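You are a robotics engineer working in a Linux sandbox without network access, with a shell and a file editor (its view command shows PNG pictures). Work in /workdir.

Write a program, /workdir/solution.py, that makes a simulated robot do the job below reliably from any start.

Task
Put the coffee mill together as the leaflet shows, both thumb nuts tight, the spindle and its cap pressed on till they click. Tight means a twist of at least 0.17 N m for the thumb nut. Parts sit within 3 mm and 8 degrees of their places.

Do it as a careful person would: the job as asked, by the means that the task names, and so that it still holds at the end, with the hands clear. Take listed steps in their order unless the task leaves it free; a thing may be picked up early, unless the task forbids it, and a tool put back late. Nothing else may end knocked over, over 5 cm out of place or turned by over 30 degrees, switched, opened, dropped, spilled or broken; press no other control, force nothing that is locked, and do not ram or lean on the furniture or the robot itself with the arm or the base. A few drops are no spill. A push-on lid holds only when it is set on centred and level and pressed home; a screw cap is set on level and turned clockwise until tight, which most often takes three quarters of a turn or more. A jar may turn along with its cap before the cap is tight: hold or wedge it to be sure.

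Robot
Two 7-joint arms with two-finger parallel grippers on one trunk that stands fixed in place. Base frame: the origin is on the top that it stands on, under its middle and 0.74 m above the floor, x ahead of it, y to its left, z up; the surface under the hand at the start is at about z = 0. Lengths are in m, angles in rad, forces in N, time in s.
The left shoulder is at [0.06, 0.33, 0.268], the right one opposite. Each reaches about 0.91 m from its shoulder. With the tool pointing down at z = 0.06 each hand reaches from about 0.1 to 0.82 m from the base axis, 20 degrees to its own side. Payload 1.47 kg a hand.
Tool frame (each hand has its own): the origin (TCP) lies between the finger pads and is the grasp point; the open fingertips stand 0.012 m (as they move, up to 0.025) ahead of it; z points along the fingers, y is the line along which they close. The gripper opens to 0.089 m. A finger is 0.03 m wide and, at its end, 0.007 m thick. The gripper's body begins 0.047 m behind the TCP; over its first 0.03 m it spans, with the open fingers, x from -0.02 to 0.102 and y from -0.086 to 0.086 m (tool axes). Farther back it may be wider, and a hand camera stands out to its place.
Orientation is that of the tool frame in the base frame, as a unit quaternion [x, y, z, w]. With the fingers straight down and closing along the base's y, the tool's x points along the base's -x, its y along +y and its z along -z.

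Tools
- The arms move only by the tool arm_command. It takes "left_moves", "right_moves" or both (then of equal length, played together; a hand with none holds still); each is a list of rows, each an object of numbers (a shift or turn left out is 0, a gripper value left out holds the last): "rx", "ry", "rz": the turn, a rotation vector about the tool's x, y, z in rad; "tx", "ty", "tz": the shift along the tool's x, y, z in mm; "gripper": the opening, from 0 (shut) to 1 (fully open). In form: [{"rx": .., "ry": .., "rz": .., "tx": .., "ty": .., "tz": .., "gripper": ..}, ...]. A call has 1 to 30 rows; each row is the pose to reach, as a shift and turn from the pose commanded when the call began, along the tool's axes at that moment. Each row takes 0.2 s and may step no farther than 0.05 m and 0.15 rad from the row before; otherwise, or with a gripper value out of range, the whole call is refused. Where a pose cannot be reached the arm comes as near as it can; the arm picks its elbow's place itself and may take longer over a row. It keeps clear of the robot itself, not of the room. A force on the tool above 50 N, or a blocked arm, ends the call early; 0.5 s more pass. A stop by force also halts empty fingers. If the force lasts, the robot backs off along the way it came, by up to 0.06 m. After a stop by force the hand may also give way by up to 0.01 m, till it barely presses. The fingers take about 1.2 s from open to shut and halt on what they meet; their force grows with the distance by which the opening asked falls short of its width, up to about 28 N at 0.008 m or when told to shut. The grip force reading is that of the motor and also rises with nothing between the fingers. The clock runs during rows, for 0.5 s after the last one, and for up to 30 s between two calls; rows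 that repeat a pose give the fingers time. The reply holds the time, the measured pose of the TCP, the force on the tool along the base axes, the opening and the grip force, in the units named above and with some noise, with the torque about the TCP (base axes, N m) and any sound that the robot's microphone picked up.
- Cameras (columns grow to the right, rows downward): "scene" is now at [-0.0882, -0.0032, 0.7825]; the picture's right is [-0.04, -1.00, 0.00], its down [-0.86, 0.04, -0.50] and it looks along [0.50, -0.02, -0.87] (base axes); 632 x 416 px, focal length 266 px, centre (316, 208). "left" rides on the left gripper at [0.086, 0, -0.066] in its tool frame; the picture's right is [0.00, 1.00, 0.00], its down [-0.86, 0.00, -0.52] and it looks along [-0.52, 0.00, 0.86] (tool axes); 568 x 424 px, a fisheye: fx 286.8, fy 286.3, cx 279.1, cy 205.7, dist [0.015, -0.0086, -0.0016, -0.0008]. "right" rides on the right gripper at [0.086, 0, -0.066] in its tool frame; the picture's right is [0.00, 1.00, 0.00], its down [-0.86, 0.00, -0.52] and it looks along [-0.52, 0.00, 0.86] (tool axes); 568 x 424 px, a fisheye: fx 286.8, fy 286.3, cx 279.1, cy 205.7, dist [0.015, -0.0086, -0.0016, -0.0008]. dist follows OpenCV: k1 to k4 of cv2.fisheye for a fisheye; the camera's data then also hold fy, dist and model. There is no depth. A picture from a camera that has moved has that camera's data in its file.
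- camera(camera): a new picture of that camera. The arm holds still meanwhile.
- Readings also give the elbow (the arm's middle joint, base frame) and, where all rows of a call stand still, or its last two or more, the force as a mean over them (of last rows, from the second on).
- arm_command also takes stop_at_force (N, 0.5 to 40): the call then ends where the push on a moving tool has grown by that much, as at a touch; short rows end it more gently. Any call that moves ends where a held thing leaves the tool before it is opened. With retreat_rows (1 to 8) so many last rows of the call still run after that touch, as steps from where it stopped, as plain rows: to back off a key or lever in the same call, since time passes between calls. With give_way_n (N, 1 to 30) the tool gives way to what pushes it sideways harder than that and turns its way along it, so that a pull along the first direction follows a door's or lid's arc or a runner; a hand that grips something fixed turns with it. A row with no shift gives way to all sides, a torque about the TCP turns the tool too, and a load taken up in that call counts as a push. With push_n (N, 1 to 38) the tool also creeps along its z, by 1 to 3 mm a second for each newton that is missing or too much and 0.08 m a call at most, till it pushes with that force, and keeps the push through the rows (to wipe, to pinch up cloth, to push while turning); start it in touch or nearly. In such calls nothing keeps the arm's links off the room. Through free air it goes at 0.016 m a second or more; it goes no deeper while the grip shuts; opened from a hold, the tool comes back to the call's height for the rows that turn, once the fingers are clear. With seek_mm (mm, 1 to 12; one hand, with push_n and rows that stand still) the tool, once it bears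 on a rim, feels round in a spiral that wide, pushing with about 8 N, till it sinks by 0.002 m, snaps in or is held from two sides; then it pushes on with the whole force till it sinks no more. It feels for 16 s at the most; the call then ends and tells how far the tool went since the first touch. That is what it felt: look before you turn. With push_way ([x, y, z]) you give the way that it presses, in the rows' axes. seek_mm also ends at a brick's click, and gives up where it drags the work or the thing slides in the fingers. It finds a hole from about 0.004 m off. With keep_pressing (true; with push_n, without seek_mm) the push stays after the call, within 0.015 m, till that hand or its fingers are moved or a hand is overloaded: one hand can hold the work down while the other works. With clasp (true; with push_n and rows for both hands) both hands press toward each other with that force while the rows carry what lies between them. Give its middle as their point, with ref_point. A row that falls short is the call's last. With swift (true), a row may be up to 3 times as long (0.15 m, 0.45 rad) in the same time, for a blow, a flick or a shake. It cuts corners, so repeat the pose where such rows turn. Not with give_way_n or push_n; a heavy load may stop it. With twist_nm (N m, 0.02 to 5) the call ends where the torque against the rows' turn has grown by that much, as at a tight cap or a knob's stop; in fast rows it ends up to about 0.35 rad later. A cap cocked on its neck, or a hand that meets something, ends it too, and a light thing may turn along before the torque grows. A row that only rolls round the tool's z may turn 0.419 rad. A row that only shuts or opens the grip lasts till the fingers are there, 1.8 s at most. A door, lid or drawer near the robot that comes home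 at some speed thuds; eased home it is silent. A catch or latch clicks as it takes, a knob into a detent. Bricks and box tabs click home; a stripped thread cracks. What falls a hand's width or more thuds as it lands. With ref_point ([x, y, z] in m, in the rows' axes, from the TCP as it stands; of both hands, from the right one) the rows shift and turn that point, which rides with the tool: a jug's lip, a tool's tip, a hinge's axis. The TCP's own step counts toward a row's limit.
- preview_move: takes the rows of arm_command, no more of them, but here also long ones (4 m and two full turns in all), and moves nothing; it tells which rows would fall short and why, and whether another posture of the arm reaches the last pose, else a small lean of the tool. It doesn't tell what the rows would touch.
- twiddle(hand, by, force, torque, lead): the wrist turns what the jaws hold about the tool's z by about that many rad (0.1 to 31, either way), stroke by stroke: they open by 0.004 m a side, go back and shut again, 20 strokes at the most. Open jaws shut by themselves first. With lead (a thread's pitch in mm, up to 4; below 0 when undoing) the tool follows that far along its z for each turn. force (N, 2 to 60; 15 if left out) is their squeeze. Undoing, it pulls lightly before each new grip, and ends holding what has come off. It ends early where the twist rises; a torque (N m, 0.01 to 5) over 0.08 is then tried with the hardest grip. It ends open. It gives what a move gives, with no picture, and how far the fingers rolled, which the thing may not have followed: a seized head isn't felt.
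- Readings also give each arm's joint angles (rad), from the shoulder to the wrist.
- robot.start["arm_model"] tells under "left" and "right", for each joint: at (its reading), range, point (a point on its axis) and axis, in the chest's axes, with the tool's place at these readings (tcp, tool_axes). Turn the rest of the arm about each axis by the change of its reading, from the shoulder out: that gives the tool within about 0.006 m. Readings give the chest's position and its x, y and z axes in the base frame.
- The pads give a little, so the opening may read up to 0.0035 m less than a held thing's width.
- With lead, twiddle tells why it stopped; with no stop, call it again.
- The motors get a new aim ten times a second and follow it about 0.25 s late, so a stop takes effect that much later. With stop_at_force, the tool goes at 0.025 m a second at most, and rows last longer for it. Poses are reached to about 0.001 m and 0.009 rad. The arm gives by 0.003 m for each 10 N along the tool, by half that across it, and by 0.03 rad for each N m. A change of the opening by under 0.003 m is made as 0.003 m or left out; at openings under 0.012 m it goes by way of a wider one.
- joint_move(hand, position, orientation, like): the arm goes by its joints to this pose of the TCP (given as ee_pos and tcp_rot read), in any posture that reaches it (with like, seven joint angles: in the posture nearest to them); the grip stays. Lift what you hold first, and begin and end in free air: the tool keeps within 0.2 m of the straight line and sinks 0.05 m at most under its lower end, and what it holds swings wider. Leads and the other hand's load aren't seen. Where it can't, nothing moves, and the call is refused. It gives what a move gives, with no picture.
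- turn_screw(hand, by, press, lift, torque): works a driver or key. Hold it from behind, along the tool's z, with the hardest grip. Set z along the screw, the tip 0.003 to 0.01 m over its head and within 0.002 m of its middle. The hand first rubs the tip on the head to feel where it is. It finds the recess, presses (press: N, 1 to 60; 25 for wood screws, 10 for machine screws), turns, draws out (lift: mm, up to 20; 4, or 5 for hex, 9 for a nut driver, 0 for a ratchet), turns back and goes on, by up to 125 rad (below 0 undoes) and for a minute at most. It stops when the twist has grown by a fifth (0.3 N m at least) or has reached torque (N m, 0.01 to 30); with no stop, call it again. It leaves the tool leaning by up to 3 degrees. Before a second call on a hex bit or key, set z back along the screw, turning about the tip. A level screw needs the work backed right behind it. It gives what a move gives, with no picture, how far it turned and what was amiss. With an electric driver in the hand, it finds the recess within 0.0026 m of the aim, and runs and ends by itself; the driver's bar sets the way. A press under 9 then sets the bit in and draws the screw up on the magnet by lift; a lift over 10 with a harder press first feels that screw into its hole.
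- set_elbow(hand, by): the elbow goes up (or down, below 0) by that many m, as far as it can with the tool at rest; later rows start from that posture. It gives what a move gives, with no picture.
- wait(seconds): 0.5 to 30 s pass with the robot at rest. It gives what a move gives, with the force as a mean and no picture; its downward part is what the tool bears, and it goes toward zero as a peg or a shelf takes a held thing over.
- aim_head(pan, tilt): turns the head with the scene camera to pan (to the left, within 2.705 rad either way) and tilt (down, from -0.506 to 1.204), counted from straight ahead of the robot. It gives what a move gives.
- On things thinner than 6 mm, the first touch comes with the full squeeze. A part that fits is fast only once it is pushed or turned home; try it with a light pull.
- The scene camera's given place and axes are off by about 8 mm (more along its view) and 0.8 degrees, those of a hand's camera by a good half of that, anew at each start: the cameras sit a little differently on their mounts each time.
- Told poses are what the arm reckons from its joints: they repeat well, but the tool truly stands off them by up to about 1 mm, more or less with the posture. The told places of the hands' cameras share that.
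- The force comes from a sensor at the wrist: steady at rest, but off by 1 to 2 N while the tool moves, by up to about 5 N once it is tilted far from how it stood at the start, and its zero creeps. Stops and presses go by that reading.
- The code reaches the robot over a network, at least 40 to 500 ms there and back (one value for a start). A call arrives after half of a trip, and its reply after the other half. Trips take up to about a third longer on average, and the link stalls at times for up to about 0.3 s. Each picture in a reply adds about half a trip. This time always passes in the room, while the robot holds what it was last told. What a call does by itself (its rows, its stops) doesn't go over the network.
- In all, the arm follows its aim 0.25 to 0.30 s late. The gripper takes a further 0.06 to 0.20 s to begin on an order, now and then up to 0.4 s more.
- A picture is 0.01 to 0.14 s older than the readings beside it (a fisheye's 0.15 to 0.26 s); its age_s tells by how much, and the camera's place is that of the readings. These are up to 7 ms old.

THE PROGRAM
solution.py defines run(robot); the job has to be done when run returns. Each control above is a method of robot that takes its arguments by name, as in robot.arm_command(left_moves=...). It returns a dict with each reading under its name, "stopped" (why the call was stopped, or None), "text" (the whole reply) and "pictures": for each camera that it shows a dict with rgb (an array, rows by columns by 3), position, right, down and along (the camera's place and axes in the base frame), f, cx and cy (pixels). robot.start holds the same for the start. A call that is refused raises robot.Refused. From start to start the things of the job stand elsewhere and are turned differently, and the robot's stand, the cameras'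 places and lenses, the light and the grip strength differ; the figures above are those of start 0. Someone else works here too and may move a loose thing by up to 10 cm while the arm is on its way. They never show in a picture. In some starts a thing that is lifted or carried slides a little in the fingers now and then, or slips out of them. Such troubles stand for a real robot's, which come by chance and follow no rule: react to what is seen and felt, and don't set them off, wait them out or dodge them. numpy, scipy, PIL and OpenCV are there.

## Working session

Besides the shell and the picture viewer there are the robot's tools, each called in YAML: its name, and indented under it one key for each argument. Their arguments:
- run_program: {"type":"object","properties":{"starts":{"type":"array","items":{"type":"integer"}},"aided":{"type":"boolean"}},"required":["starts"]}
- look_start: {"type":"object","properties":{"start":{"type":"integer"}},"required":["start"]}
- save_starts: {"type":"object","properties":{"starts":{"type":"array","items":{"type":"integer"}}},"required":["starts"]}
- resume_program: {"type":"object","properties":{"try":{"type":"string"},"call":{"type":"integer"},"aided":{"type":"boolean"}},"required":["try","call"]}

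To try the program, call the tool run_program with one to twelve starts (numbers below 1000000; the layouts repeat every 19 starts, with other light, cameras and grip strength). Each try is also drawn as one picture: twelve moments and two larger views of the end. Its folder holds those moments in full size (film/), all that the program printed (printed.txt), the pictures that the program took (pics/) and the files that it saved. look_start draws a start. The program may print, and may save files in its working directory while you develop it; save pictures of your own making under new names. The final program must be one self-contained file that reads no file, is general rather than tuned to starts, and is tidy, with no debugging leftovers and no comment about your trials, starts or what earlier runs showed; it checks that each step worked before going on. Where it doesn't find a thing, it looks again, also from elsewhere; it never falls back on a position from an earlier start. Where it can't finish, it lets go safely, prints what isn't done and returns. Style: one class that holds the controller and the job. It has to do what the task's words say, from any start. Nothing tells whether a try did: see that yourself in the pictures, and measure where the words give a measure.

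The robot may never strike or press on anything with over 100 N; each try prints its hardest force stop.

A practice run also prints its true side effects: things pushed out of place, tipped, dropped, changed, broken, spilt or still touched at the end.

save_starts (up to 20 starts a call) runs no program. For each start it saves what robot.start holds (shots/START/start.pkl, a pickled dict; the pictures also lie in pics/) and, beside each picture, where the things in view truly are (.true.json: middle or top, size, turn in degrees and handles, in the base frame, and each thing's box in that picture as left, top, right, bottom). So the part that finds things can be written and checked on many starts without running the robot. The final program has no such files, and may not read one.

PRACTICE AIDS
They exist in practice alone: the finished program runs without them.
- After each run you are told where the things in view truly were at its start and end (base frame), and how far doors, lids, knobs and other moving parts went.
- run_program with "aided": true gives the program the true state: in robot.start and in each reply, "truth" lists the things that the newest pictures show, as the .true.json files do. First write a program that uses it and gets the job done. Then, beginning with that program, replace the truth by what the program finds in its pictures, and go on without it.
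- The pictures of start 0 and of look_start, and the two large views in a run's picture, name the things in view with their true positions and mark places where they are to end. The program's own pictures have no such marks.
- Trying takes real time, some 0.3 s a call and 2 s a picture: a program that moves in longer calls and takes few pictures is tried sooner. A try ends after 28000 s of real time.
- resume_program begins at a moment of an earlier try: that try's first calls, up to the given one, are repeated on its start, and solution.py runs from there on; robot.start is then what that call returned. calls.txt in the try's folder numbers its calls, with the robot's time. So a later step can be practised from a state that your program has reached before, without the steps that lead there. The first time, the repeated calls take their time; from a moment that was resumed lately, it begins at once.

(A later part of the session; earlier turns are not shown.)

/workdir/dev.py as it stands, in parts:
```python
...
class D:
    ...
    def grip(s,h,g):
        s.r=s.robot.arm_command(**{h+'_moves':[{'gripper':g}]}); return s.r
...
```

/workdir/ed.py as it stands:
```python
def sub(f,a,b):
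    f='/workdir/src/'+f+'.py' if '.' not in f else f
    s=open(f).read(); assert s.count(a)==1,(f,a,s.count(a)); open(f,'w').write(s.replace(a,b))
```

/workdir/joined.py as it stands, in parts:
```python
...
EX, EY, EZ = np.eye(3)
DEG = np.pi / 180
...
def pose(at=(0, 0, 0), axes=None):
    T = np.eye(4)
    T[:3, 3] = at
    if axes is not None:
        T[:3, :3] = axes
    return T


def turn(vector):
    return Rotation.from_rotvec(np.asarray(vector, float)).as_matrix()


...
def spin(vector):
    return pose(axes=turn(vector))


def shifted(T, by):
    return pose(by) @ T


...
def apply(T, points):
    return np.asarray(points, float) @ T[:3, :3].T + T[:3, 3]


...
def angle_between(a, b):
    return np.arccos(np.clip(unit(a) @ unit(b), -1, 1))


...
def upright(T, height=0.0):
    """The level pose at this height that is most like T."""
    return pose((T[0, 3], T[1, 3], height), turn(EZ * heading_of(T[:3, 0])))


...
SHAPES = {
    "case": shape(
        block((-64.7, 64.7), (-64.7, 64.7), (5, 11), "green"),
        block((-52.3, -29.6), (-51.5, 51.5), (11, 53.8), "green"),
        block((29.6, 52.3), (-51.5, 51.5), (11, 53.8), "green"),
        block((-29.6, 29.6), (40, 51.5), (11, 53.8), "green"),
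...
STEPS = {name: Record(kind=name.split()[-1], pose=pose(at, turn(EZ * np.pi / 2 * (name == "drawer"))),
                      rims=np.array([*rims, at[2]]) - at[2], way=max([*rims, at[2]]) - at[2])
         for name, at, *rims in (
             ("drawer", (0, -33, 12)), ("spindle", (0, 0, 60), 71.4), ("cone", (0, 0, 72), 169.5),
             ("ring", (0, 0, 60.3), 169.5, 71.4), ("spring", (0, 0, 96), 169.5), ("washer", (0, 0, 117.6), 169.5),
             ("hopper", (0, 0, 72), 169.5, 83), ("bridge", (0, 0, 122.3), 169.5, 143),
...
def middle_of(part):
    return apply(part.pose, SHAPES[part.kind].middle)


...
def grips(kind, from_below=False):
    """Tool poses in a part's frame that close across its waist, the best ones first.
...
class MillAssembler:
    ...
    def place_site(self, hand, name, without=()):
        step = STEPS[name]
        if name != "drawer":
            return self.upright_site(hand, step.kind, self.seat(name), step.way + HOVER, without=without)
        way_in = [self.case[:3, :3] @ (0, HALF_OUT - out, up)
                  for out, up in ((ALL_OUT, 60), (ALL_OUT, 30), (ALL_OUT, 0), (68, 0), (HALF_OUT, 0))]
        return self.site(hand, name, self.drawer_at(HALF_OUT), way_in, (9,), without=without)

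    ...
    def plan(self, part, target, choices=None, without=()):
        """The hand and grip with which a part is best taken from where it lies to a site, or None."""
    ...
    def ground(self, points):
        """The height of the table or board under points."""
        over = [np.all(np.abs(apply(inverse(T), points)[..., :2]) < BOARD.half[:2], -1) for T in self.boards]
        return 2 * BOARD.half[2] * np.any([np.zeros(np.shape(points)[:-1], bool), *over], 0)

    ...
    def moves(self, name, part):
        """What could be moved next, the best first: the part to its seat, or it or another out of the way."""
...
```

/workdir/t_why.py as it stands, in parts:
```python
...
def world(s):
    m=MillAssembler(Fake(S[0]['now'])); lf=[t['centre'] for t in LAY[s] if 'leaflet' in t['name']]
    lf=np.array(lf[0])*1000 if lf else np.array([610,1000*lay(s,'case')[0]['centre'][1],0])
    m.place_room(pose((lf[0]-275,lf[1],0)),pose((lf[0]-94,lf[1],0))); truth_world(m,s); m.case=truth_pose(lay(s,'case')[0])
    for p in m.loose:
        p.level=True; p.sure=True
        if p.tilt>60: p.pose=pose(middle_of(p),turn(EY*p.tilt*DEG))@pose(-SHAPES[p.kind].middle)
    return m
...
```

```bash
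cd /workdir && python - <<'E'
from ed import sub
sub('f_zgrips','''    return (90,) if kind == "spindle" else (75, 90, 120) if from_below else (0, 90)
''','''    if kind == "spindle":
        return (90,)
    return (75, 90, 120) if from_below else (0, 35, 90) if kind == "crank" else (0, 90)
''')
sub('f_zgrips','''    crosswise = itertools.product(sides, (65, -65, 78, -78, 90, -90, 104, -104), [(low + high) / 2], (0, 10, -10),
                                  {min(width / 2 - 1.5, 7), 2})
''','''    crosswise = itertools.product(sides, (65, -65, 78, -78, 90, -90, 104, -104), [(low + high) / 2],
                                  (16,) if kind == "crank" else (0, 10, -10), {min(width / 2 - 1.5, 7), 2})
''')
sub('f_zgrips','''overlap >= min(5.0, 0.9 * span) and''','''overlap >= min(3.5 if aside > 10 else 5, 0.9 * span) and''')
sub('k_handle','''        for side in {tilt, -tilt}:
            T = spin(EY * side * DEG) @ pose(-thing.middle)
''','''        for side, axis in itertools.product({tilt, -tilt}, [EY, EX] if tilt and not thing.round else [EY]):
            T = spin(axis * side * DEG) @ pose(-thing.middle)
''')
sub('k_handle','''                    there = Record(kind=part.kind, pose=shifted(plan.end, -3 * EZ))
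                    onward = name and not tilt and self.plan(there, lambda hand: self.place_site(hand, name, [part]))
                    plan.spot, plan.onward = spot, onward.cost if onward else 20
                    if not name or tilt or plan.onward < 2:
''','''                    there = Record(kind=part.kind, pose=upright(plan.end, spot[2]))
                    onward = name and tilt < 45 and self.plan(there, lambda hand: self.place_site(hand, name, [part]))
                    plan.spot, plan.onward = spot, onward.cost if onward else 20
                    if not name or tilt > 45 or plan.onward < 2:
''')
E
cat lib.py | head -30; cat t_why.py | head -30; cat > t_cr3.py <<'E'
from t_flip import *
print([(round(g.side/DEG),g.lean,np.round(g.pose[:3,3]).tolist(),round(g.cost,1)) for g in grips('crank') if abs(g.lean)>60])
rng=np.random.default_rng(1)
for s in range(0,19,2):
    m=world(s); name=kind='crank'
    for n,st in STEPS.items():
        if n==name: break
        m.loose=[p for p in m.loose if p is not [q for q in m.loose if q.kind==st.kind][0]]; m.built[n]=Record(kind=st.kind,pose=st.pose)
    part=[p for p in m.loose if p.kind==kind][0]; at=middle_of(part)+np.r_[rng.normal(size=2)*40,0]
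    T=pose(at,turn(EZ*rng.uniform(0,6.3))@turn(EY*3.4*DEG)@turn(EX*rng.choice([-90,90])*DEG))@pose(-SHAPES[kind].middle)
    hull=apply(T,SHAPES[kind].hull); part.pose=shifted(T,(m.ground(hull)-hull[:,2]).max()*EZ); part.level=False
    t0=time.time(); mv,p,final=next((x for x in m.moves(name,part) if x[1]),(part,None,None))
    print(s,at.round(),mv.kind,final,p and (p.hand,p.grip.lean,round(p.cost,1),round(angle_between(p.end[:3,2],EZ)/DEG)),round(time.time()-t0),flush=True)
E
python t_cr3.py
```

```text
import glob as _g, os as _o, linecache as _l
_src='\n\n'.join(open(_f).read().rstrip('\n')+'\n' for _f in sorted(_g.glob('/workdir/src/[a-y]_*.py')))
_name='/workdir/joined.py'
if not _o.path.exists(_name) or open(_name).read()!=_src: open(_name,'w').write(_src)
exec(compile(_src, _name, 'exec'), globals())
import pickle, json, time
NAMES={'coffee mill case':'case','grounds box':'drawer','cone burr':'cone','ring burr':'ring','burr spring':'spring','thrust washer':'washer','copper hopper':'hopper','bridge bar':'bridge','grind collar':'collar','crank arm':'crank','crank grip':'grip','mill spindle':'spindle','thumb nut':'nut','spindle cap':'cap'}
def truth_pose(t):
    n=NAMES[t['name']]; R=turn(EZ*(t['yaw']+90*(n=='drawer'))*DEG)
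    return pose(1000*np.array(t['centre'])-R@SHAPES[n].middle,R)
def crop(view,t,half,n=400,gain=1.4,things=(),raw=None):
    t=np.array(t,float); e=view.camera[:3,3]; a=unit(t-e)
    r=np.cross(a,EZ) if abs(a[2])<0.97 else -view.camera[:3,0]; r=unit(r-a*(r@a)); dn=np.cross(a,r)
    g=(np.arange(n)+.5)/n*2*half-half
    im=cv2.remap(view.rgb,project(view,t+g[None,:,None]*r+g[:,None,None]*dn).astype(np.float32),None,cv2.INTER_CUBIC)
    im=np.ascontiguousarray((255*np.clip(im/255.*gain,0,1)**0.8).astype(np.uint8))
    for k,(th,T) in enumerate(things):
        Y=traces(view,th,T).points-e; Y=Y*(((t-e)@a)/(Y@a))[:,None]+e-t
        for u,v in zip((Y@r+half)/(2*half)*n-.5,(Y@dn+half)/(2*half)*n-.5):
            cv2.circle(im,(int(u*8),int(v*8)),8,[(255,0,255),(0,255,0),(0,255,255)][k%3],-1,cv2.LINE_AA,3)
    return im
def save(name,ims,cols):
    h,w=ims[0].shape[:2]; rows=-(-len(ims)//cols); M=np.zeros((rows*h,cols*w,3),np.uint8)
    for i,im in enumerate(ims): M[i//cols*h:i//cols*h+h,i%cols*w:i%cols*w+w]=im
    cv2.imwrite(name,M[...,::-1])
np.set_printoptions(precision=2,suppress=True,linewidth=170)
from devrun import *
import sys
S=load_shots('runs/013_start0')
def world(s):
    m=MillAssembler(Fake(S[0]['now'])); lf=[t['centre'] for t in LAY[s] if 'leaflet' in t['name']]
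    lf=np.array(lf[0])*1000 if lf else np.array([610,1000*lay(s,'case')[0]['centre'][1],0])
    m.place_room(pose((lf[0]-275,lf[1],0)),pose((lf[0]-94,lf[1],0))); truth_world(m,s); m.case=truth_pose(lay(s,'case')[0])
    for p in m.loose:
        p.level=True; p.sure=True
        if p.tilt>60: p.pose=pose(middle_of(p),turn(EY*p.tilt*DEG))@pose(-SHAPES[p.kind].middle)
    return m
def topview(m,name='v/a.png',extra=()):
    im=np.full((900,1300,3),255,np.uint8)
    def px(p): return (int(650-p[1]),int(760-p[0]))
    for o in [*m.fixtures,*FRAME,*m.mill(),*extra]:
        for p in o.points: cv2.circle(im,px(p),1,(120,120,120),-1)
    for q in m.loose:
        for p in moved(part_body(q.kind),q.pose).points: cv2.circle(im,px(p),1,(0,0,200),-1)
        cv2.putText(im,q.kind,px(q.pose[:3,3]+[15,0,0]),0,.4,(200,0,0),1)
    for p in apply(m.table,SHAPES['table'].points): cv2.circle(im,px(p),1,(0,150,0),-1)
    if m.case is not None:
        for T in m.drawer_path():
            for p in moved(part_body('drawer'),T).points: cv2.circle(im,px(p),0,(0,150,150),-1)
    return im
if __name__=='__main__':
    ims=[cv2.resize(topview(world(s)),(975,675),interpolation=cv2.INTER_AREA) for s in (2,18,17)]
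    m=world(14); restore(m,'runs/018_start14/state_drawer.pkl'); ims.append(cv2.resize(topview(m),(975,675),interpolation=cv2.INTER_AREA))
    save('v/a.png',[i[...,::-1] for i in ims],2)
[(0, -65, [-23.0, 0.0, -1.0], np.float64(4.4)), (180, 65, [-23.0, 0.0, -1.0], np.float64(4.4)), (30, -65, [-20.0, -12.0, -1.0], np.float64(4.6)), (150, 65, [-20.0, 12.0, -1.0], np.float64(4.6)), (210, 65, [-20.0, -12.0, -1.0], np.float64(4.6)), (330, -65, [-20.0, 12.0, -1.0], np.float64(4.6)), (0, -78, [-21.0, 0.0, -6.0], np.float64(4.9)), (180, 78, [-21.0, 0.0, -6.0], np.float64(4.9)), (0, -78, [-26.0, 0.0, -5.0], np.float64(5.1)), (30, -78, [-18.0, -11.0, -6.0], np.float64(5.1)), (150, 78, [-18.0, 11.0, -6.0], np.float64(5.1)), (180, 78, [-26.0, 0.0, -5.0], np.float64(5.1)), (210, 78, [-18.0, -11.0, -6.0], np.float64(5.1)), (330, -78, [-18.0, 11.0, -6.0], np.float64(5.1)), (30, -78, [-22.0, -13.0, -5.0], np.float64(5.3)), (150, 78, [-22.0, 13.0, -5.0], np.float64(5.3)), (210, 78, [-22.0, -13.0, -5.0], np.float64(5.3)), (330, -78, [-22.0, 13.0, -5.0], np.float64(5.3)), (0, -90, [-18.0, 0.0, -10.0], np.float64(5.4)), (180, 90, [-18.0, 0.0, -10.0], np.float64(5.4)), (0, -90, [-23.0, 0.0, -10.0], np.float64(5.6)), (30, -90, [-16.0, -9.0, -10.0], np.float64(5.6)), (150, 90, [-16.0, 9.0, -10.0], np.float64(5.6)), (180, 90, [-23.0, 0.0, -10.0], np.float64(5.6)), (210, 90, [-16.0, -9.0, -10.0], np.float64(5.6)), (330, -90, [-16.0, 9.0, -10.0], np.float64(5.6)), (30, -90, [-20.0, -12.0, -10.0], np.float64(5.8)), (150, 90, [-20.0, 12.0, -10.0], np.float64(5.8)), (210, 90, [-20.0, -12.0, -10.0], np.float64(5.8)), (330, -90, [-20.0, 12.0, -10.0], np.float64(5.8)), (0, 104, [14.0, 0.0, -14.0], np.float64(5.9)), (0, -104, [-14.0, 0.0, -14.0], np.float64(5.9)), (180, 104, [-14.0, 0.0, -14.0], np.float64(5.9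)), (180, -104, [14.0, -0.0, -14.0], np.float64(5.9)), (0, 104, [19.0, 0.0, -15.0], np.float64(6.1)), (0, -104, [-19.0, 0.0, -15.0], np.float64(6.1)), (30, 104, [12.0, 7.0, -14.0], np.float64(6.1)), (30, -104, [-12.0, -7.0, -14.0], np.float64(6.1)), (150, 104, [-12.0, 7.0, -14.0], np.float64(6.1)), (150, -104, [12.0, -7.0, -14.0], np.float64(6.1)), (180, 104, [-19.0, 0.0, -15.0], np.float64(6.1)), (180, -104, [19.0, -0.0, -15.0], np.float64(6.1)), (210, 104, [-12.0, -7.0, -14.0], np.float64(6.1)), (210, -104, [12.0, 7.0, -14.0], np.float64(6.1)), (330, 104, [12.0, -7.0, -14.0], np.float64(6.1)), (330, -104, [-12.0, 7.0, -14.0], np.float64(6.1)), (30, 104, [16.0, 9.0, -15.0], np.float64(6.3)), (30, -104, [-16.0, -9.0, -15.0], np.float64(6.3)), (150, 104, [-16.0, 9.0, -15.0], np.float64(6.3)), (150, -104, [16.0, -9.0, -15.0], np.float64(6.3)), (210, 104, [-16.0, -9.0, -15.0], np.float64(6.3)), (210, -104, [16.0, 9.0, -15.0], np.float64(6.3)), (330, 104, [16.0, -9.0, -15.0], np.float64(6.3)), (330, -104, [-16.0, 9.0, -15.0], np.float64(6.3))]
0 [ 484. -340.   21.] crank None None 11
2 [ 358. -279.   26.] crank None None 5
4 [ 315. -157.   21.] crank None None 11
6 [ 264. -242.   13.] crank None ('right', -55, np.float64(7.4), 35) 8
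8 [ 120. -139.   13.] crank None None 8
10 [215. -72.  19.] crank None None 8
12 [ 195. -197.   21.] crank None None 5
14 [ 464. -379.   13.] crank None ('right', -55, np.float64(4.3), 35) 3
16 [ 258. -236.   21.] crank None None 7
18 [318. -58.  21.] crank None None 17
```

```bash
cd /workdir && python - <<'E'
from ed import sub
sub('f_zgrips','(16,) if kind == "crank"','(0, -16) if kind == "crank"')
sub('f_zgrips','3.5 if aside > 10 else 5','3.5 if aside < -10 else 5')
sub('t_cr3.py',"if abs(g.lean)>60])","if abs(g.lean)>60 and abs(np.sin(g.side))>.8])")
E
python t_cr3.py
```

```text
[(60, 65, [5.0, 8.0, 28.0], np.float64(4.7)), (120, -65, [5.0, -8.0, 28.0], np.float64(4.7)), (240, -65, [5.0, 8.0, 28.0], np.float64(4.7)), (300, 65, [5.0, -8.0, 28.0], np.float64(4.7)), (60, 65, [7.0, 12.0, 30.0], np.float64(4.9)), (60, -65, [-7.0, -12.0, 30.0], np.float64(4.9)), (120, 65, [-7.0, 12.0, 30.0], np.float64(4.9)), (120, -65, [7.0, -12.0, 30.0], np.float64(4.9)), (240, 65, [-7.0, -12.0, 30.0], np.float64(4.9)), (240, -65, [7.0, 12.0, 30.0], np.float64(4.9)), (300, 65, [7.0, -12.0, 30.0], np.float64(4.9)), (300, -65, [-7.0, 12.0, 30.0], np.float64(4.9)), (90, 65, [0.0, 14.0, 30.0], np.float64(5.0)), (90, -65, [-0.0, -14.0, 30.0], np.float64(5.0)), (270, 65, [-0.0, -14.0, 30.0], np.float64(5.0)), (270, -65, [0.0, 14.0, 30.0], np.float64(5.0)), (60, 78, [7.0, 12.0, 25.0], np.float64(5.3)), (120, -78, [7.0, -12.0, 25.0], np.float64(5.3)), (240, -78, [7.0, 12.0, 25.0], np.float64(5.3)), (300, 78, [7.0, -12.0, 25.0], np.float64(5.3)), (90, 78, [0.0, 14.0, 25.0], np.float64(5.3)), (90, -78, [-0.0, -14.0, 25.0], np.float64(5.3)), (270, 78, [-0.0, -14.0, 25.0], np.float64(5.3)), (270, -78, [0.0, 14.0, 25.0], np.float64(5.3)), (60, 78, [10.0, 17.0, 26.0], np.float64(5.5)), (60, -78,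 [-10.0, -17.0, 26.0], np.float64(5.5)), (120, 78, [-10.0, 17.0, 26.0], np.float64(5.5)), (120, -78, [10.0, -17.0, 26.0], np.float64(5.5)), (240, 78, [-10.0, -17.0, 26.0], np.float64(5.5)), (240, -78, [10.0, 17.0, 26.0], np.float64(5.5)), (300, 78, [10.0, -17.0, 26.0], np.float64(5.5)), (300, -78, [-10.0, 17.0, 26.0], np.float64(5.5)), (90, 78, [0.0, 19.0, 26.0], np.float64(5.5)), (90, -78, [-0.0, -19.0, 26.0], np.float64(5.5)), (270, 78, [-0.0, -19.0, 26.0], np.float64(5.5)), (270, -78, [0.0, 19.0, 26.0], np.float64(5.5)), (60, 90, [9.0, 16.0, 22.0], np.float64(5.7)), (60, -90, [-9.0, -16.0, 22.0], np.float64(5.7)), (120, 90, [-9.0, 16.0, 22.0], np.float64(5.7)), (120, -90, [9.0, -16.0, 22.0], np.float64(5.7)), (240, 90, [-9.0, -16.0, 22.0], np.float64(5.7)), (240, -90, [9.0, 16.0, 22.0], np.float64(5.7)), (300, 90, [9.0, -16.0, 22.0], np.float64(5.7)), (300, -90, [-9.0, 16.0, 22.0], np.float64(5.7)), (90, 90, [0.0, 18.0, 22.0], np.float64(5.8)), (90, -90, [-0.0, -18.0, 22.0], np.float64(5.8)), (270, 90, [-0.0, -18.0, 22.0], np.float64(5.8)), (270, -90, [0.0, 18.0, 22.0], np.float64(5.8)), (60, 90, [12.0, 20.0, 22.0], np.float64(5.9)), (60, -90, [-12.0, -20.0, 22.0], np.float64(5.9)), (120, 90, [-12.0, 20.0, 22.0], np.float64(5.9)), (120, -90, [12.0, -20.0, 22.0], np.float64(5.9)), (240, 90, [-12.0, -20.0, 22.0], np.float64(5.9)), (240, -90, [12.0, 20.0, 22.0], np.float64(5.9)), (300, 90, [12.0, -20.0, 22.0], np.float64(5.9)), (300, -90, [-12.0, 20.0, 22.0], np.float64(5.9)), (90, 90, [0.0, 23.0, 22.0], np.float64(6.0)), (90, -90, [-0.0, -23.0, 22.0], np.float64(6.0)), (270, 90, [-0.0, -23.0, 22.0], np.float64(6.0)), (270, -90, [0.0, 23.0, 22.0], np.float64(6.0)), (60, -104, [-11.0, -19.0, 17.0], np.float64(6.3)), (120, 104, [-11.0, 19.0, 17.0], np.float64(6.3)), (240,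 104, [-11.0, -19.0, 17.0], np.float64(6.3)), (300, -104, [-11.0, 19.0, 17.0], np.float64(6.3)), (60, -104, [-13.0, -23.0, 16.0], np.float64(6.5)), (120, 104, [-13.0, 23.0, 16.0], np.float64(6.5)), (240, 104, [-13.0, -23.0, 16.0], np.float64(6.5)), (300, -104, [-13.0, 23.0, 16.0], np.float64(6.5))]
0 [ 484. -340.   21.] crank None ('right', 78, np.float64(6.2), 35) 7
2 [ 358. -279.   26.] crank None ('right', -90, np.float64(7.2), 35) 5
4 [ 315. -157.   21.] crank None None 32
6 [ 264. -242.   13.] crank None ('right', -90, np.float64(6.6), 35) 21
8 [ 120. -139.   13.] crank None ('right', -78, np.float64(8.0), 35) 6
10 [215. -72.  19.] crank None ('right', 78, np.float64(6.2), 35) 10
12 [ 195. -197.   21.] crank None ('right', -90, np.float64(10.4), 35) 7
14 [ 464. -379.   13.] crank None ('right', -55, np.float64(4.3), 35) 8
16 [ 258. -236.   21.] crank None ('right', 78, np.float64(10.0), 35) 8
18 [318. -58.  21.] crank None ('left', -78, np.float64(6.7), 35) 11
```

```bash
cd /workdir && python build.py && cp final.py solution.py && python -c "import solution"
```

```text
long 851 122         if (overlap >= min(3.5 if aside < -10 else 5, 0.9 * span) and (lean or not aside) 
2251 lines; prints: 2
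```

run_program:
  starts: [40,41,42,43,44,45,46,47,48,49,50,51]
  aided: false

```text
start 40: the program ran to its end; ended at 1372 s after 583 calls; force stops 0; side effects: none; picture: runs/028_start40/film.png
truly, at the start (base frame, m): coffee mill case middle [0.295, -0.052, 0.072], turned -69.0 degrees; grounds box middle [0.132, 0.072, 0.019], turned 21.0 degrees; cone burr middle [0.544, 0.219, 0.012], turned 83.0 degrees; ring burr middle [0.474, 0.382, 0.012], turned 140.0 degrees; burr spring middle [0.357, 0.185, 0.019], turned -180.0 degrees; thrust washer middle [0.31, 0.2, 0.018], turned -90.0 degrees; copper hopper middle [0.458, 0.023, 0.025], turned -103.0 degrees; bridge bar middle [0.46, -0.25, 0.02], turned -90.0 degrees; grind collar middle [0.534, -0.463, 0.009], turned -119.0 degrees; crank arm middle [0.322, -0.297, 0.026], turned 86.0 degrees; crank grip middle [0.481, -0.49, 0.018], turned 51.0 degrees; mill spindle middle [0.46, 0.115, 0.063], turned -90.0 degrees; thumb nut middle [0.343, -0.483, 0.007], turned -110.0 degrees; thumb nut middle [0.445, -0.338, 0.015], turned 95.0 degrees; spindle cap middle [0.39, -0.295, 0.016], turned -90.0 degrees; blue crank board middle [0.38, -0.295, 0.01], turned -90.0 degrees
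truly, at the end (base frame, m): coffee mill case middle [0.295, -0.052, 0.072], turned -69.0 degrees; grounds box middle [0.276, -0.06, 0.031], turned -69.0 degrees; cone burr middle [0.295, -0.052, 0.084], turned -46.0 degrees; ring burr middle [0.295, -0.051, 0.072], turned 74.0 degrees; burr spring middle [0.295, -0.052, 0.107], turned -73.0 degrees; thrust washer middle [0.294, -0.052, 0.119], turned -143.0 degrees; copper hopper middle [0.294, -0.051, 0.097], turned -143.0 degrees; bridge bar middle [0.294, -0.051, 0.126], turned 111.0 degrees; grind collar middle [0.295, -0.052, 0.139], turned -37.0 degrees; crank arm middle [0.308, -0.086, 0.159], turned -69.0 degrees; crank grip middle [0.322, -0.123, 0.167], turned 10.0 degrees; mill spindle middle [0.295, -0.052, 0.115], turned 7.0 degrees; thumb nut middle [0.311, -0.093, 0.136], turned -5.0 degrees; thumb nut middle [0.279, -0.011, 0.136], turned -3.0 degrees; spindle cap middle [0.295, -0.052, 0.169], turned -38.0 degrees
Trouble at 388 s, with the ring: the ring slipped out of the fingers.
Trouble at 509 s, with the spring: the spring slipped out of the fingers.
Trouble at 609 s, with the hopper: the hopper is no longer where it was.
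The coffee mill is put together.

start 41: the program ran to its end; ended at 1222 s after 474 calls; force stops 0; side effects: none; picture: runs/028_start41/film.png
truly, at the start (base frame, m): coffee mill case middle [0.34, 0.014, 0.072], turned 88.0 degrees; grounds box middle [0.556, 0.381, 0.019], turned -58.0 degrees; cone burr middle [0.402, 0.112, 0.017], turned 95.0 degrees; ring burr middle [0.184, 0.129, 0.012], turned -95.0 degrees; burr spring middle [0.364, 0.217, 0.019], turned 134.0 degrees; thrust washer middle [0.31, 0.25, 0.018], turned -90.0 degrees; copper hopper middle [0.199, 0.271, 0.025], turned 43.0 degrees; bridge bar middle [0.46, -0.2, 0.02], turned -90.0 degrees; grind collar middle [0.388, -0.451, 0.009], turned -147.0 degrees; crank arm middle [0.361, -0.164, 0.021], turned -121.0 degrees; crank grip middle [0.186, -0.109, 0.018], turned -115.0 degrees; mill spindle middle [0.46, 0.165, 0.063], turned -90.0 degrees; thumb nut middle [0.365, -0.362, 0.015], turned 101.0 degrees; thumb nut middle [0.203, -0.232, 0.007], turned -86.0 degrees; spindle cap middle [0.358, -0.253, 0.016], turned 29.0 degrees; blue crank board middle [0.38, -0.245, 0.01], turned -90.0 degrees
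truly, at the end (base frame, m): coffee mill case middle [0.34, 0.014, 0.072], turned 88.0 degrees; grounds box middle [0.36, 0.014, 0.031], turned 88.0 degrees; cone burr middle [0.339, 0.014, 0.084], turned -145.0 degrees; ring burr middle [0.34, 0.015, 0.072], turned 144.0 degrees; burr spring middle [0.34, 0.014, 0.107], turned -107.0 degrees; copper hopper middle [0.341, 0.016, 0.097], turned 146.0 degrees; bridge bar middle [0.34, 0.014, 0.126], turned -91.0 degrees; grind collar middle [0.34, 0.015, 0.138], turned -58.0 degrees; crank arm middle [0.341, 0.051, 0.159], turned 88.0 degrees; crank grip middle [0.342, 0.091, 0.167], turned 49.0 degrees; thumb nut middle [0.341, 0.058, 0.136], turned 60.0 degrees; thumb nut middle [0.339, -0.03, 0.136], turned -172.0 degrees; spindle cap middle [0.34, 0.014, 0.169], turned 162.0 degrees
The coffee mill is put together.

start 42: the program ran to its end; ended at 1252 s after 509 calls; force stops 0; side effects: none; picture: runs/028_start42/film.png
truly, at the start (base frame, m): coffee mill case middle [0.257, -0.063, 0.072], turned 177.0 degrees; grounds box middle [0.259, 0.122, 0.027], turned 58.0 degrees; cone burr middle [0.377, 0.144, 0.02], turned 95.0 degrees; ring burr middle [0.495, 0.219, 0.012], turned -179.0 degrees; burr spring middle [0.294, 0.209, 0.019], turned -96.0 degrees; thrust washer middle [0.26, 0.2, 0.018], turned -90.0 degrees; copper hopper middle [0.278, 0.385, 0.025], turned 134.0 degrees; bridge bar middle [0.41, -0.25, 0.02], turned -90.0 degrees; grind collar middle [0.303, -0.404, 0.017], turned 6.0 degrees; crank arm middle [0.292, -0.172, 0.021], turned -164.0 degrees; crank grip middle [0.184, -0.199, 0.018], turned -170.0 degrees; mill spindle middle [0.41, 0.115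, 0.063], turned -90.0 degrees; thumb nut middle [0.509, -0.358, 0.007], turned 149.0 degrees; thumb nut middle [0.26, -0.34, 0.015], turned 23.0 degrees; spindle cap middle [0.323, -0.263, 0.016], turned 61.0 degrees; blue crank board middle [0.33, -0.295, 0.01], turned -90.0 degrees
truly, at the end (base frame, m): coffee mill case middle [0.257, -0.063, 0.072], turned 177.0 degrees; grounds box middle [0.258, -0.043, 0.031], turned 177.0 degrees; cone burr middle [0.257, -0.063, 0.084], turned -19.0 degrees; ring burr middle [0.257, -0.063, 0.072], turned 12.0 degrees; copper hopper middle [0.257, -0.064, 0.097], turned 86.0 degrees; bridge bar middle [0.256, -0.063, 0.126], turned -4.0 degrees; grind collar middle [0.257, -0.063, 0.139], turned -153.0 degrees; crank arm middle [0.22, -0.06, 0.159], turned 176.0 degrees; crank grip middle [0.18, -0.058, 0.167], turned 110.0 degrees; thumb nut middle [0.213, -0.061, 0.136], turned -171.0 degrees; thumb nut middle [0.301, -0.065, 0.136], turned 30.0 degrees; spindle cap middle [0.257, -0.063, 0.169], turned 43.0 degrees
The coffee mill is put together.

start 43: the program ran to its end; ended at 646 s after 314 calls; force stops 0; side effects: mill spindle is still touched; picture: runs/028_start43/film.png
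truly, at the start (base frame, m): coffee mill case middle [0.343, -0.089, 0.072], turned -174.0 degrees; grounds box middle [0.245, 0.085, 0.026], turned -87.0 degrees; cone burr middle [0.43, 0.104, 0.02], turned 19.0 degrees; ring burr middle [0.526, 0.328, 0.012], turned 107.0 degrees; burr spring middle [0.379, 0.126, 0.019], turned -54.0 degrees; thrust washer middle [0.293, 0.142, 0.018], turned -90.0 degrees; copper hopper middle [0.288, 0.278, 0.031], turned 109.0 degrees; bridge bar middle [0.46, -0.3, 0.02], turned -90.0 degrees; grind collar middle [0.663, -0.422, 0.009], turned -175.0 degrees; crank arm middle [0.41, -0.235, 0.021], turned 97.0 degrees; crank grip middle [0.183, -0.395, 0.018], turned -80.0 degrees; mill spindle middle [0.443, 0.056, 0.063], turned -90.0 degrees; thumb nut middle [0.197, -0.208, 0.007], turned -129.0 degrees; thumb nut middle [0.588, -0.371, 0.007], turned 70.0 degrees; spindle cap middle [0.336, -0.348, 0.016], turned -132.0 degrees; coffee mill leaflet middle [0.61, -0.093, 0.133], turned -89.0 degrees
truly, at the end (base frame, m): coffee mill case middle [0.343, -0.089, 0.072], turned -174.0 degrees; grounds box middle [0.341, -0.069, 0.031], turned -174.0 degrees; cone burr middle [0.43, 0.104, 0.02], turned 19.0 degrees; ring burr middle [0.526, 0.328, 0.012], turned 107.0 degrees; burr spring middle [0.379, 0.126, 0.019], turned -54.0 degrees; thrust washer middle [0.293, 0.142, 0.018], turned -90.0 degrees; copper hopper middle [0.288, 0.278, 0.031], turned 109.0 degrees; bridge bar middle [0.46, -0.3, 0.02], turned -90.0 degrees; grind collar middle [0.663, -0.422, 0.009], turned -175.0 degrees; crank arm middle [0.41, -0.235, 0.021], turned 97.0 degrees; crank grip middle [0.183, -0.395, 0.018], turned -80.0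 degrees; mill spindle middle [0.311, -0.325, 0.409], turned 56.0 degrees; thumb nut middle [0.197, -0.208, 0.007], turned -129.0 degrees; thumb nut middle [0.588, -0.371, 0.007], turned 70.0 degrees; spindle cap middle [0.336, -0.348, 0.016], turned -132.0 degrees
Trouble at 259 s, with the spindle: the spindle would not go on.
Trouble at 271 s, with the spindle: the spindle would not go on.
Trouble at 281 s, with the spindle: the spindle would not go on.
Trouble at 378 s, with the spindle: the spindle did not click.
Trouble at 400 s, with the spindle: the spindle did not click.
Trouble at 421 s, with the spindle: the spindle did not click.
Trouble at 444 s, with the spindle: the spindle did not click.
Trouble at 466 s, with the spindle: the spindle did not click.
Trouble at 487 s, with the spindle: the spindle did not click.
Trouble at 509 s, with the spindle: the spindle did not click.
Trouble at 531 s, with the spindle: the spindle did not click.
Trouble at 552 s, with the spindle: the spindle did not click.
Trouble at 574 s, with the spindle: the spindle did not click.
Trouble at 596 s, with the spindle: the spindle did not click.
Trouble at 618 s, with the spindle: the spindle did not click.
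Trouble at 640 s, with the spindle: the spindle did not click.
Not done: spindle, cone, ring, spring, washer, hopper, bridge, first nut, second nut, collar, crank, cap, grip

start 44: the program ran to its end; ended at 1164 s after 475 calls; force stops 0; side effects: none; picture: runs/028_start44/film.png
truly, at the start (base frame, m): coffee mill case middle [0.283, 0.023, 0.072], turned -83.0 degrees; grounds box middle [0.228, 0.184, 0.023], turned -104.0 degrees; cone burr middle [0.212, 0.262, 0.012], turned 163.0 degrees; ring burr middle [0.437, 0.477, 0.012], turned 177.0 degrees; burr spring middle [0.363, 0.292, 0.019], turned -169.0 degrees; thrust washer middle [0.31, 0.3, 0.018], turned -90.0 degrees; copper hopper middle [0.189, 0.456, 0.025], turned 170.0 degrees; bridge bar middle [0.46, -0.15, 0.02], turned -90.0 degrees; grind collar middle [0.189, -0.1, 0.009], turned 91.0 degrees; crank arm middle [0.242, -0.213, 0.013], turned 112.0 degrees; crank grip middle [0.33, -0.085, 0.026], turned 20.0 degrees; mill spindle middle [0.46, 0.215, 0.063], turned -90.0 degrees; thumb nut middle [0.481, -0.327, 0.011], turned -154.0 degrees; thumb nut middle [0.406, 0.108, 0.007], turned -5.0 degrees; spindle cap middle [0.376, -0.157, 0.016], turned 103.0 degrees; blue burr board middle [0.38, 0.295, 0.017], turned -90.0 degrees
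truly, at the end (base frame, m): coffee mill case middle [0.283, 0.023, 0.072], turned -83.0 degrees; grounds box middle [0.264, 0.02, 0.031], turned -84.0 degrees; ring burr middle [0.283, 0.022, 0.072], turned 169.0 degrees; copper hopper middle [0.283, 0.022, 0.097], turned 87.0 degrees; bridge bar middle [0.282, 0.023, 0.126], turned 97.0 degrees; grind collar middle [0.283, 0.023, 0.139], turned 173.0 degrees; crank arm middle [0.286, -0.014, 0.159], turned -85.0 degrees; crank grip middle [0.289, -0.053, 0.167], turned 160.0 degrees; mill spindle middle [0.283, 0.023, 0.115], turned 172.0 degrees; thumb nut middle [0.288, -0.021, 0.136], turned 157.0 degrees; thumb nut middle [0.278, 0.066, 0.136], turned -9.0 degrees; spindle cap middle [0.283, 0.023, 0.169], turned 22.0 degrees
The coffee mill is put together.

start 45: the program ran to its end; ended at 3547 s after 1576 calls; force stops 0; side effects: none; picture: runs/028_start45/film.png
truly, at the start (base frame, m): coffee mill case middle [0.322, 0.065, 0.072], turned -68.0 degrees; grounds box middle [0.247, 0.417, 0.026], turned 76.0 degrees; cone burr middle [0.437, 0.398, 0.02], turned 22.0 degrees; ring burr middle [0.546, 0.309, 0.012], turned -80.0 degrees; burr spring middle [0.353, 0.323, 0.019], turned 0.0 degrees; thrust washer middle [0.289, 0.343, 0.018], turned -96.0 degrees; copper hopper middle [0.367, 0.443, 0.033], turned 75.0 degrees; bridge bar middle [0.46, -0.15, 0.02], turned -90.0 degrees; grind collar middle [0.322, -0.25, 0.017], turned -168.0 degrees; crank arm middle [0.508, -0.319, 0.017], turned -63.0 degrees; crank grip middle [0.196, -0.072, 0.018], turned 60.0 degrees; mill spindle middle [0.429, 0.243, 0.063], turned -96.0 degrees; thumb nut middle [0.469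, -0.062, 0.01], turned 142.0 degrees; thumb nut middle [0.334, -0.395, 0.007], turned 142.0 degrees; spindle cap middle [0.35, -0.205, 0.016], turned -170.0 degrees; blue crank board middle [0.38, -0.195, 0.01], turned -90.0 degrees
truly, at the end (base frame, m): coffee mill case middle [0.322, 0.065, 0.072], turned -68.0 degrees; grounds box middle [0.303, 0.058, 0.031], turned -68.0 degrees; copper hopper middle [0.323, 0.065, 0.097], turned 112.0 degrees; bridge bar middle [0.322, 0.065, 0.126], turned 112.0 degrees; grind collar middle [0.322, 0.065, 0.138], turned -146.0 degrees; crank arm middle [0.353, 0.025, 0.068], turned -162.0 degrees; crank grip middle [0.196, -0.072, 0.018], turned 60.0 degrees; thumb nut middle [0.338, 0.024, 0.136], turned -156.0 degrees; thumb nut middle [0.305, 0.106, 0.136], turned -14.0 degrees; spindle cap middle [0.35, -0.205, 0.016], turned -170.0 degrees
Trouble at 389 s, with the spring: the fingers did not close on the spring.
Trouble at 1288 s, with the crank: the crank is no longer where it was.
Trouble at 1430 s, with the crank: the crank was not found.
Trouble at 1573 s, with the crank: the crank was not found.
Trouble at 1718 s, with the crank: the crank was not found.
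Trouble at 1949 s, with the crank: the crank was not found.
Trouble at 2086 s, with the crank: the crank was not found.
Trouble at 2369 s, with the crank: the crank was not found.
Trouble at 2496 s, with the crank: the crank was not found.
Trouble at 2625 s, with the crank: the crank was not found.
Trouble at 2754 s, with the crank: the crank was not found.
Trouble at 2886 s, with the crank: the crank was not found.
Trouble at 3019 s, with the crank: the crank was not found.
Trouble at 3054 s, with the crank: no grip was found for the crank.
Trouble at 3258 s, with the crank: the crank was not found.
Trouble at 3398 s, with the crank: the crank was not found.
Trouble at 3535 s, with the crank: the crank was not found.
Not done: crank, cap, grip

start 46: the program ran to its end; ended at 1287 s after 519 calls; force stops 0; side effects: none; picture: runs/028_start46/film.png
truly, at the start (base frame, m): coffee mill case middle [0.185, 0.068, 0.072], turned 115.0 degrees; grounds box middle [0.029, 0.186, 0.019], turned -147.0 degrees; cone burr middle [0.463, 0.384, 0.012], turned -121.0 degrees; ring burr middle [0.274, 0.396, 0.02], turned 134.0 degrees; burr spring middle [0.317, 0.291, 0.019], turned 59.0 degrees; thrust washer middle [0.21, 0.3, 0.018], turned -90.0 degrees; copper hopper middle [0.176, 0.416, 0.03], turned 105.0 degrees; bridge bar middle [0.36, -0.15, 0.02], turned -90.0 degrees; grind collar middle [0.265, -0.062, 0.014], turned -41.0 degrees; crank arm middle [0.139, -0.163, 0.013], turned 82.0 degrees; crank grip middle [0.239, -0.392, 0.018], turned 127.0 degrees; mill spindle middle [0.36, 0.215, 0.063], turned -90.0 degrees; thumb nut middle [0.254, -0.301, 0.015], turned -139.0 degrees; thumb nut middle [0.206, -0.151, 0.015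], turned 32.0 degrees; spindle cap middle [0.247, -0.197, 0.016], turned -112.0 degrees; coffee mill leaflet middle [0.516, 0.032, 0.133], turned -89.0 degrees
truly, at the end (base frame, m): coffee mill case middle [0.185, 0.068, 0.072], turned 115.0 degrees; grounds box middle [0.204, 0.076, 0.031], turned 115.0 degrees; cone burr middle [0.186, 0.068, 0.084], turned 158.0 degrees; ring burr middle [0.185, 0.068, 0.072], turned 144.0 degrees; copper hopper middle [0.185, 0.068, 0.097], turned 38.0 degrees; bridge bar middle [0.185, 0.069, 0.126], turned -66.0 degrees; grind collar middle [0.185, 0.068, 0.139], turned -36.0 degrees; crank arm middle [0.17, 0.102, 0.159], turned 114.0 degrees; crank grip middle [0.154, 0.138, 0.167], turned 16.0 degrees; thumb nut middle [0.167, 0.108, 0.136], turned -137.0 degrees; thumb nut middle [0.203, 0.028, 0.136], turned 10.0 degrees; spindle cap middle [0.185, 0.068, 0.169], turned 61.0 degrees
Trouble at 183 s, with the drawer: no way for the arm.
Trouble at 184 s, with the drawer: no way for the arm.
The coffee mill is put together.

start 47: the program ran to its end; ended at 1245 s after 480 calls; force stops 0; side effects: none; picture: runs/028_start47/film.png
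truly, at the start (base frame, m): coffee mill case middle [0.254, 0.116, 0.072], turned -108.0 degrees; grounds box middle [0.436, 0.394, 0.023], turned 76.0 degrees; cone burr middle [0.177, 0.478, 0.017], turned 179.0 degrees; ring burr middle [0.349, 0.53, 0.012], turned 7.0 degrees; burr spring middle [0.262, 0.321, 0.019], turned -157.0 degrees; thrust washer middle [0.21, 0.35, 0.018], turned -90.0 degrees; copper hopper middle [0.065, 0.217, 0.025], turned 127.0 degrees; bridge bar middle [0.36, -0.1, 0.02], turned -90.0 degrees; grind collar middle [0.244, -0.068, 0.017], turned -16.0 degrees; crank arm middle [0.116, -0.031, 0.013], turned 58.0 degrees; crank grip middle [0.196, -0.002, 0.018], turned -138.0 degrees; mill spindle middle [0.36, 0.265, 0.063], turned -90.0 degrees; thumb nut middle [0.261, -0.267, 0.015], turned 174.0 degrees; thumb nut middle [0.502, -0.241, 0.007], turned 68.0 degrees; spindle cap middle [0.231, -0.175, 0.016], turned -71.0 degrees; coffee mill leaflet middle [0.511, 0.082, 0.133], turned -92.0 degrees
truly, at the end (base frame, m): coffee mill case middle [0.254, 0.116, 0.072], turned -108.0 degrees; grounds box middle [0.235, 0.123, 0.031], turned -108.0 degrees; cone burr middle [0.254, 0.116, 0.084], turned -169.0 degrees; ring burr middle [0.255, 0.116, 0.072], turned -40.0 degrees; copper hopper middle [0.254, 0.115, 0.097], turned 125.0 degrees; bridge bar middle [0.254, 0.117, 0.126], turned 72.0 degrees; grind collar middle [0.254, 0.116, 0.139], turned -63.0 degrees; crank arm middle [0.24, 0.082, 0.159], turned -112.0 degrees; crank grip middle [0.226, 0.046, 0.167], turned -11.0 degrees; thumb nut middle [0.268, 0.158, 0.136], turned 160.0 degrees; thumb nut middle [0.241, 0.075, 0.136], turned -29.0 degrees;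 spindle cap middle [0.254, 0.116, 0.169], turned 31.0 degrees
The coffee mill is put together.

start 48: the program ran to its end; ended at 1331 s after 566 calls; force stops 0; side effects: none; picture: runs/028_start48/film.png
truly, at the start (base frame, m): coffee mill case middle [0.342, 0.095, 0.072], turned 0.0 degrees; grounds box middle [0.227, 0.263, 0.024], turned 26.0 degrees; cone burr middle [0.394, 0.191, 0.012], turned 177.0 degrees; ring burr middle [0.568, 0.431, 0.012], turned -65.0 degrees; burr spring middle [0.375, 0.381, 0.019], turned 135.0 degrees; thrust washer middle [0.294, 0.36, 0.018], turned -90.0 degrees; copper hopper middle [0.364, 0.462, 0.033], turned 70.0 degrees; bridge bar middle [0.448, -0.114, 0.02], turned -91.0 degrees; grind collar middle [0.419, -0.292, 0.014], turned 1.0 degrees; crank arm middle [0.246, -0.062, 0.019], turned -139.0 degrees; crank grip middle [0.559, -0.188, 0.018], turned -12.0 degrees; mill spindle middle [0.444, 0.274, 0.063], turned -90.0 degrees; thumb nut middle [0.474, 0.034, 0.007], turned 161.0 degrees; thumb nut middle [0.605, -0.198, 0.007], turned 5.0 degrees; spindle cap middle [0.347, -0.193, 0.016], turned -81.0 degrees; blue burr board middle [0.364, 0.354, 0.017], turned -90.0 degrees
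truly, at the end (base frame, m): coffee mill case middle [0.342, 0.095, 0.072], turned 0.0 degrees; grounds box middle [0.342, 0.077, 0.031], turned 0.0 degrees; cone burr middle [0.342, 0.095, 0.084], turned -166.0 degrees; ring burr middle [0.343, 0.095, 0.072], turned 28.0 degrees; copper hopper middle [0.343, 0.094, 0.097], turned 9.0 degrees; bridge bar middle [0.342, 0.095, 0.126], turned -1.0 degrees; grind collar middle [0.342, 0.095, 0.139], turned -85.0 degrees; crank arm middle [0.379, 0.095, 0.159], turned 0.0 degrees; crank grip middle [0.418, 0.096, 0.167], turned -131.0 degrees; mill spindle middle [0.342, 0.095, 0.115], turned 30.0 degrees; thumb nut middle [0.298, 0.096, 0.136], turned -173.0 degrees; thumb nut middle [0.386, 0.095, 0.136], turned 41.0 degrees; spindle cap middle [0.342, 0.095, 0.169], turned 38.0 degrees
Trouble at 372 s, with the ring: the fingers did not close on the ring.
The coffee mill is put together.

start 49: the program ran to its end; ended at 1727 s after 751 calls; force stops 0; side effects: none; picture: runs/028_start49/film.png
truly, at the start (base frame, m): coffee mill case middle [0.261, -0.125, 0.072], turned 92.0 degrees; grounds box middle [0.295, 0.024, 0.027], turned -138.0 degrees; cone burr middle [0.068, 0.097, 0.012], turned -74.0 degrees; ring burr middle [0.502, 0.215, 0.012], turned -113.0 degrees; burr spring middle [0.335, 0.15, 0.019], turned -90.0 degrees; thrust washer middle [0.26, 0.15, 0.018], turned -90.0 degrees; copper hopper middle [0.231, 0.272, 0.03], turned 123.0 degrees; bridge bar middle [0.41, -0.3, 0.02], turned -90.0 degrees; grind collar middle [0.507, -0.384, 0.009], turned 100.0 degrees; crank arm middle [0.423, -0.159, 0.013], turned -88.0 degrees; crank grip middle [0.37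, -0.158, 0.018], turned 38.0 degrees; mill spindle middle [0.41, 0.065, 0.063], turned -90.0 degrees; thumb nut middle [0.163, -0.213, 0.007], turned -88.0 degrees; thumb nut middle [0.38, -0.419, 0.015], turned -117.0 degrees; spindle cap middle [0.325, -0.384, 0.016], turned -105.0 degrees; blue burr board middle [0.33, 0.145, 0.017], turned -90.0 degrees
truly, at the end (base frame, m): coffee mill case middle [0.261, -0.125, 0.072], turned 92.0 degrees; grounds box middle [0.28, -0.124, 0.031], turned 92.0 degrees; cone burr middle [0.261, -0.125, 0.084], turned -103.0 degrees; ring burr middle [0.261, -0.124, 0.072], turned -96.0 degrees; burr spring middle [0.261, -0.125, 0.107], turned -164.0 degrees; thrust washer middle [0.261, -0.124, 0.119], turned -103.0 degrees; copper hopper middle [0.261, -0.123, 0.097], turned -131.0 degrees; bridge bar middle [0.261, -0.124, 0.126], turned 92.0 degrees; grind collar middle [0.261, -0.124, 0.138], turned -79.0 degrees; crank arm middle [0.261, -0.088, 0.159], turned 90.0 degrees; crank grip middle [0.261, -0.049, 0.167], turned 174.0 degrees; mill spindle middle [0.261, -0.125, 0.115], turned -73.0 degrees; thumb nut middle [0.262, -0.169, 0.136], turned -112.0 degrees; thumb nut middle [0.26, -0.081, 0.136], turned -163.0 degrees; spindle cap middle [0.261, -0.125, 0.169], turned -74.0 degrees
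Trouble at 49 s, with the drawer: the arm met something on its way.
Trouble at 104 s, with the drawer: the arm met something on its way.
Trouble at 158 s, with the drawer: the arm met something on its way.
Trouble at 1023 s, with the second nut: the nut slipped out of the fingers.
Trouble at 1158 s, with the second nut: no way for the arm.
The coffee mill is put together.

start 50: the program ran to its end; ended at 1322 s after 491 calls; force stops 0; side effects: none; picture: runs/028_start50/film.png
truly, at the start (base frame, m): coffee mill case middle [0.22, 0.1, 0.072], turned -90.0 degrees; grounds box middle [0.243, 0.226, 0.027], turned -73.0 degrees; cone burr middle [0.272, 0.417, 0.02], turned 88.0 degrees; ring burr middle [0.375, 0.527, 0.012], turned 91.0 degrees; burr spring middle [0.247, 0.3, 0.019], turned 138.0 degrees; thrust washer middle [0.21, 0.35, 0.018], turned -90.0 degrees; copper hopper middle [-0.003, 0.219, 0.025], turned 115.0 degrees; bridge bar middle [0.36, -0.1, 0.02], turned -90.0 degrees; grind collar middle [0.19, -0.001, 0.009], turned 64.0 degrees; crank arm middle [0.207, -0.249, 0.021], turned 167.0 degrees; crank grip middle [0.236, -0.337, 0.018], turned 52.0 degrees; mill spindle middle [0.36, 0.265, 0.063], turned -90.0 degrees; thumb nut middle [0.106, -0.217, 0.007], turned 145.0 degrees; thumb nut middle [0.449, -0.182, 0.007], turned 158.0 degrees; spindle cap middle [0.247, -0.193, 0.016], turned 162.0 degrees; coffee mill leaflet middle [0.514, 0.089, 0.133], turned -89.0 degrees
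truly, at the end (base frame, m): coffee mill case middle [0.22, 0.1, 0.072], turned -90.0 degrees; grounds box middle [0.201, 0.1, 0.031], turned -90.0 degrees; cone burr middle [0.22, 0.1, 0.084], turned 59.0 degrees; ring burr middle [0.22, 0.099, 0.072], turned 16.0 degrees; copper hopper middle [0.22, 0.1, 0.097], turned 144.0 degrees; bridge bar middle [0.221, 0.101, 0.126], turned -90.0 degrees; grind collar middle [0.22, 0.1, 0.139], turned -130.0 degrees; crank arm middle [0.218, 0.063, 0.159], turned -94.0 degrees; crank grip middle [0.215, 0.024, 0.167], turned -175.0 degrees; thumb nut middle [0.22, 0.144, 0.136], turned 98.0 degrees; thumb nut middle [0.22, 0.056, 0.136], turned -30.0 degrees; spindle cap middle [0.22, 0.1, 0.169], turned -62.0 degrees
The coffee mill is put together.

start 51: the program ran to its end; ended at 1193 s after 499 calls; force stops 0; side effects: none; picture: runs/028_start51/film.png
truly, at the start (base frame, m): coffee mill case middle [0.316, -0.064, 0.072], turned 6.0 degrees; grounds box middle [0.289, 0.109, 0.027], turned 122.0 degrees; cone burr middle [0.441, 0.102, 0.02], turned -91.0 degrees; ring burr middle [0.437, 0.231, 0.02], turned 73.0 degrees; burr spring middle [0.389, 0.189, 0.019], turned -166.0 degrees; thrust washer middle [0.282, 0.204, 0.018], turned -84.0 degrees; copper hopper middle [0.479, 0.316, 0.029], turned 4.0 degrees; bridge bar middle [0.46, -0.25, 0.02], turned -90.0 degrees; grind collar middle [0.301, -0.488, 0.009], turned 37.0 degrees; crank arm middle [0.21, -0.343, 0.013], turned 136.0 degrees; crank grip middle [0.285, -0.207, 0.026], turned -162.0 degrees; mill spindle middle [0.44, 0.135, 0.063], turned -84.0 degrees; thumb nut middle [0.612, -0.357, 0.007], turned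 11.0 degrees; thumb nut middle [0.111, -0.186, 0.007], turned 122.0 degrees; spindle cap middle [0.402, -0.345, 0.016], turned 4.0 degrees; blue crank board middle [0.38, -0.295, 0.01], turned -90.0 degrees
truly, at the end (base frame, m): coffee mill case middle [0.316, -0.064, 0.072], turned 6.0 degrees; grounds box middle [0.317, -0.084, 0.031], turned 6.0 degrees; cone burr middle [0.316, -0.064, 0.084], turned -42.0 degrees; ring burr middle [0.316, -0.063, 0.072], turned -177.0 degrees; thrust washer middle [0.316, -0.064, 0.119], turned -129.0 degrees; copper hopper middle [0.316, -0.064, 0.097], turned -175.0 degrees; bridge bar middle [0.316, -0.063, 0.126], turned -174.0 degrees; grind collar middle [0.316, -0.063, 0.138], turned 5.0 degrees; crank arm middle [0.353, -0.06, 0.159], turned 6.0 degrees; crank grip middle [0.392, -0.056, 0.167], turned 40.0 degrees; mill spindle middle [0.316, -0.064, 0.115], turned 51.0 degrees; thumb nut middle [0.36, -0.059, 0.136], turned -112.0 degrees; thumb nut middle [0.272, -0.068, 0.136], turned 140.0 degrees; spindle cap middle [0.316, -0.064, 0.169], turned -126.0 degrees
The coffee mill is put together.
```

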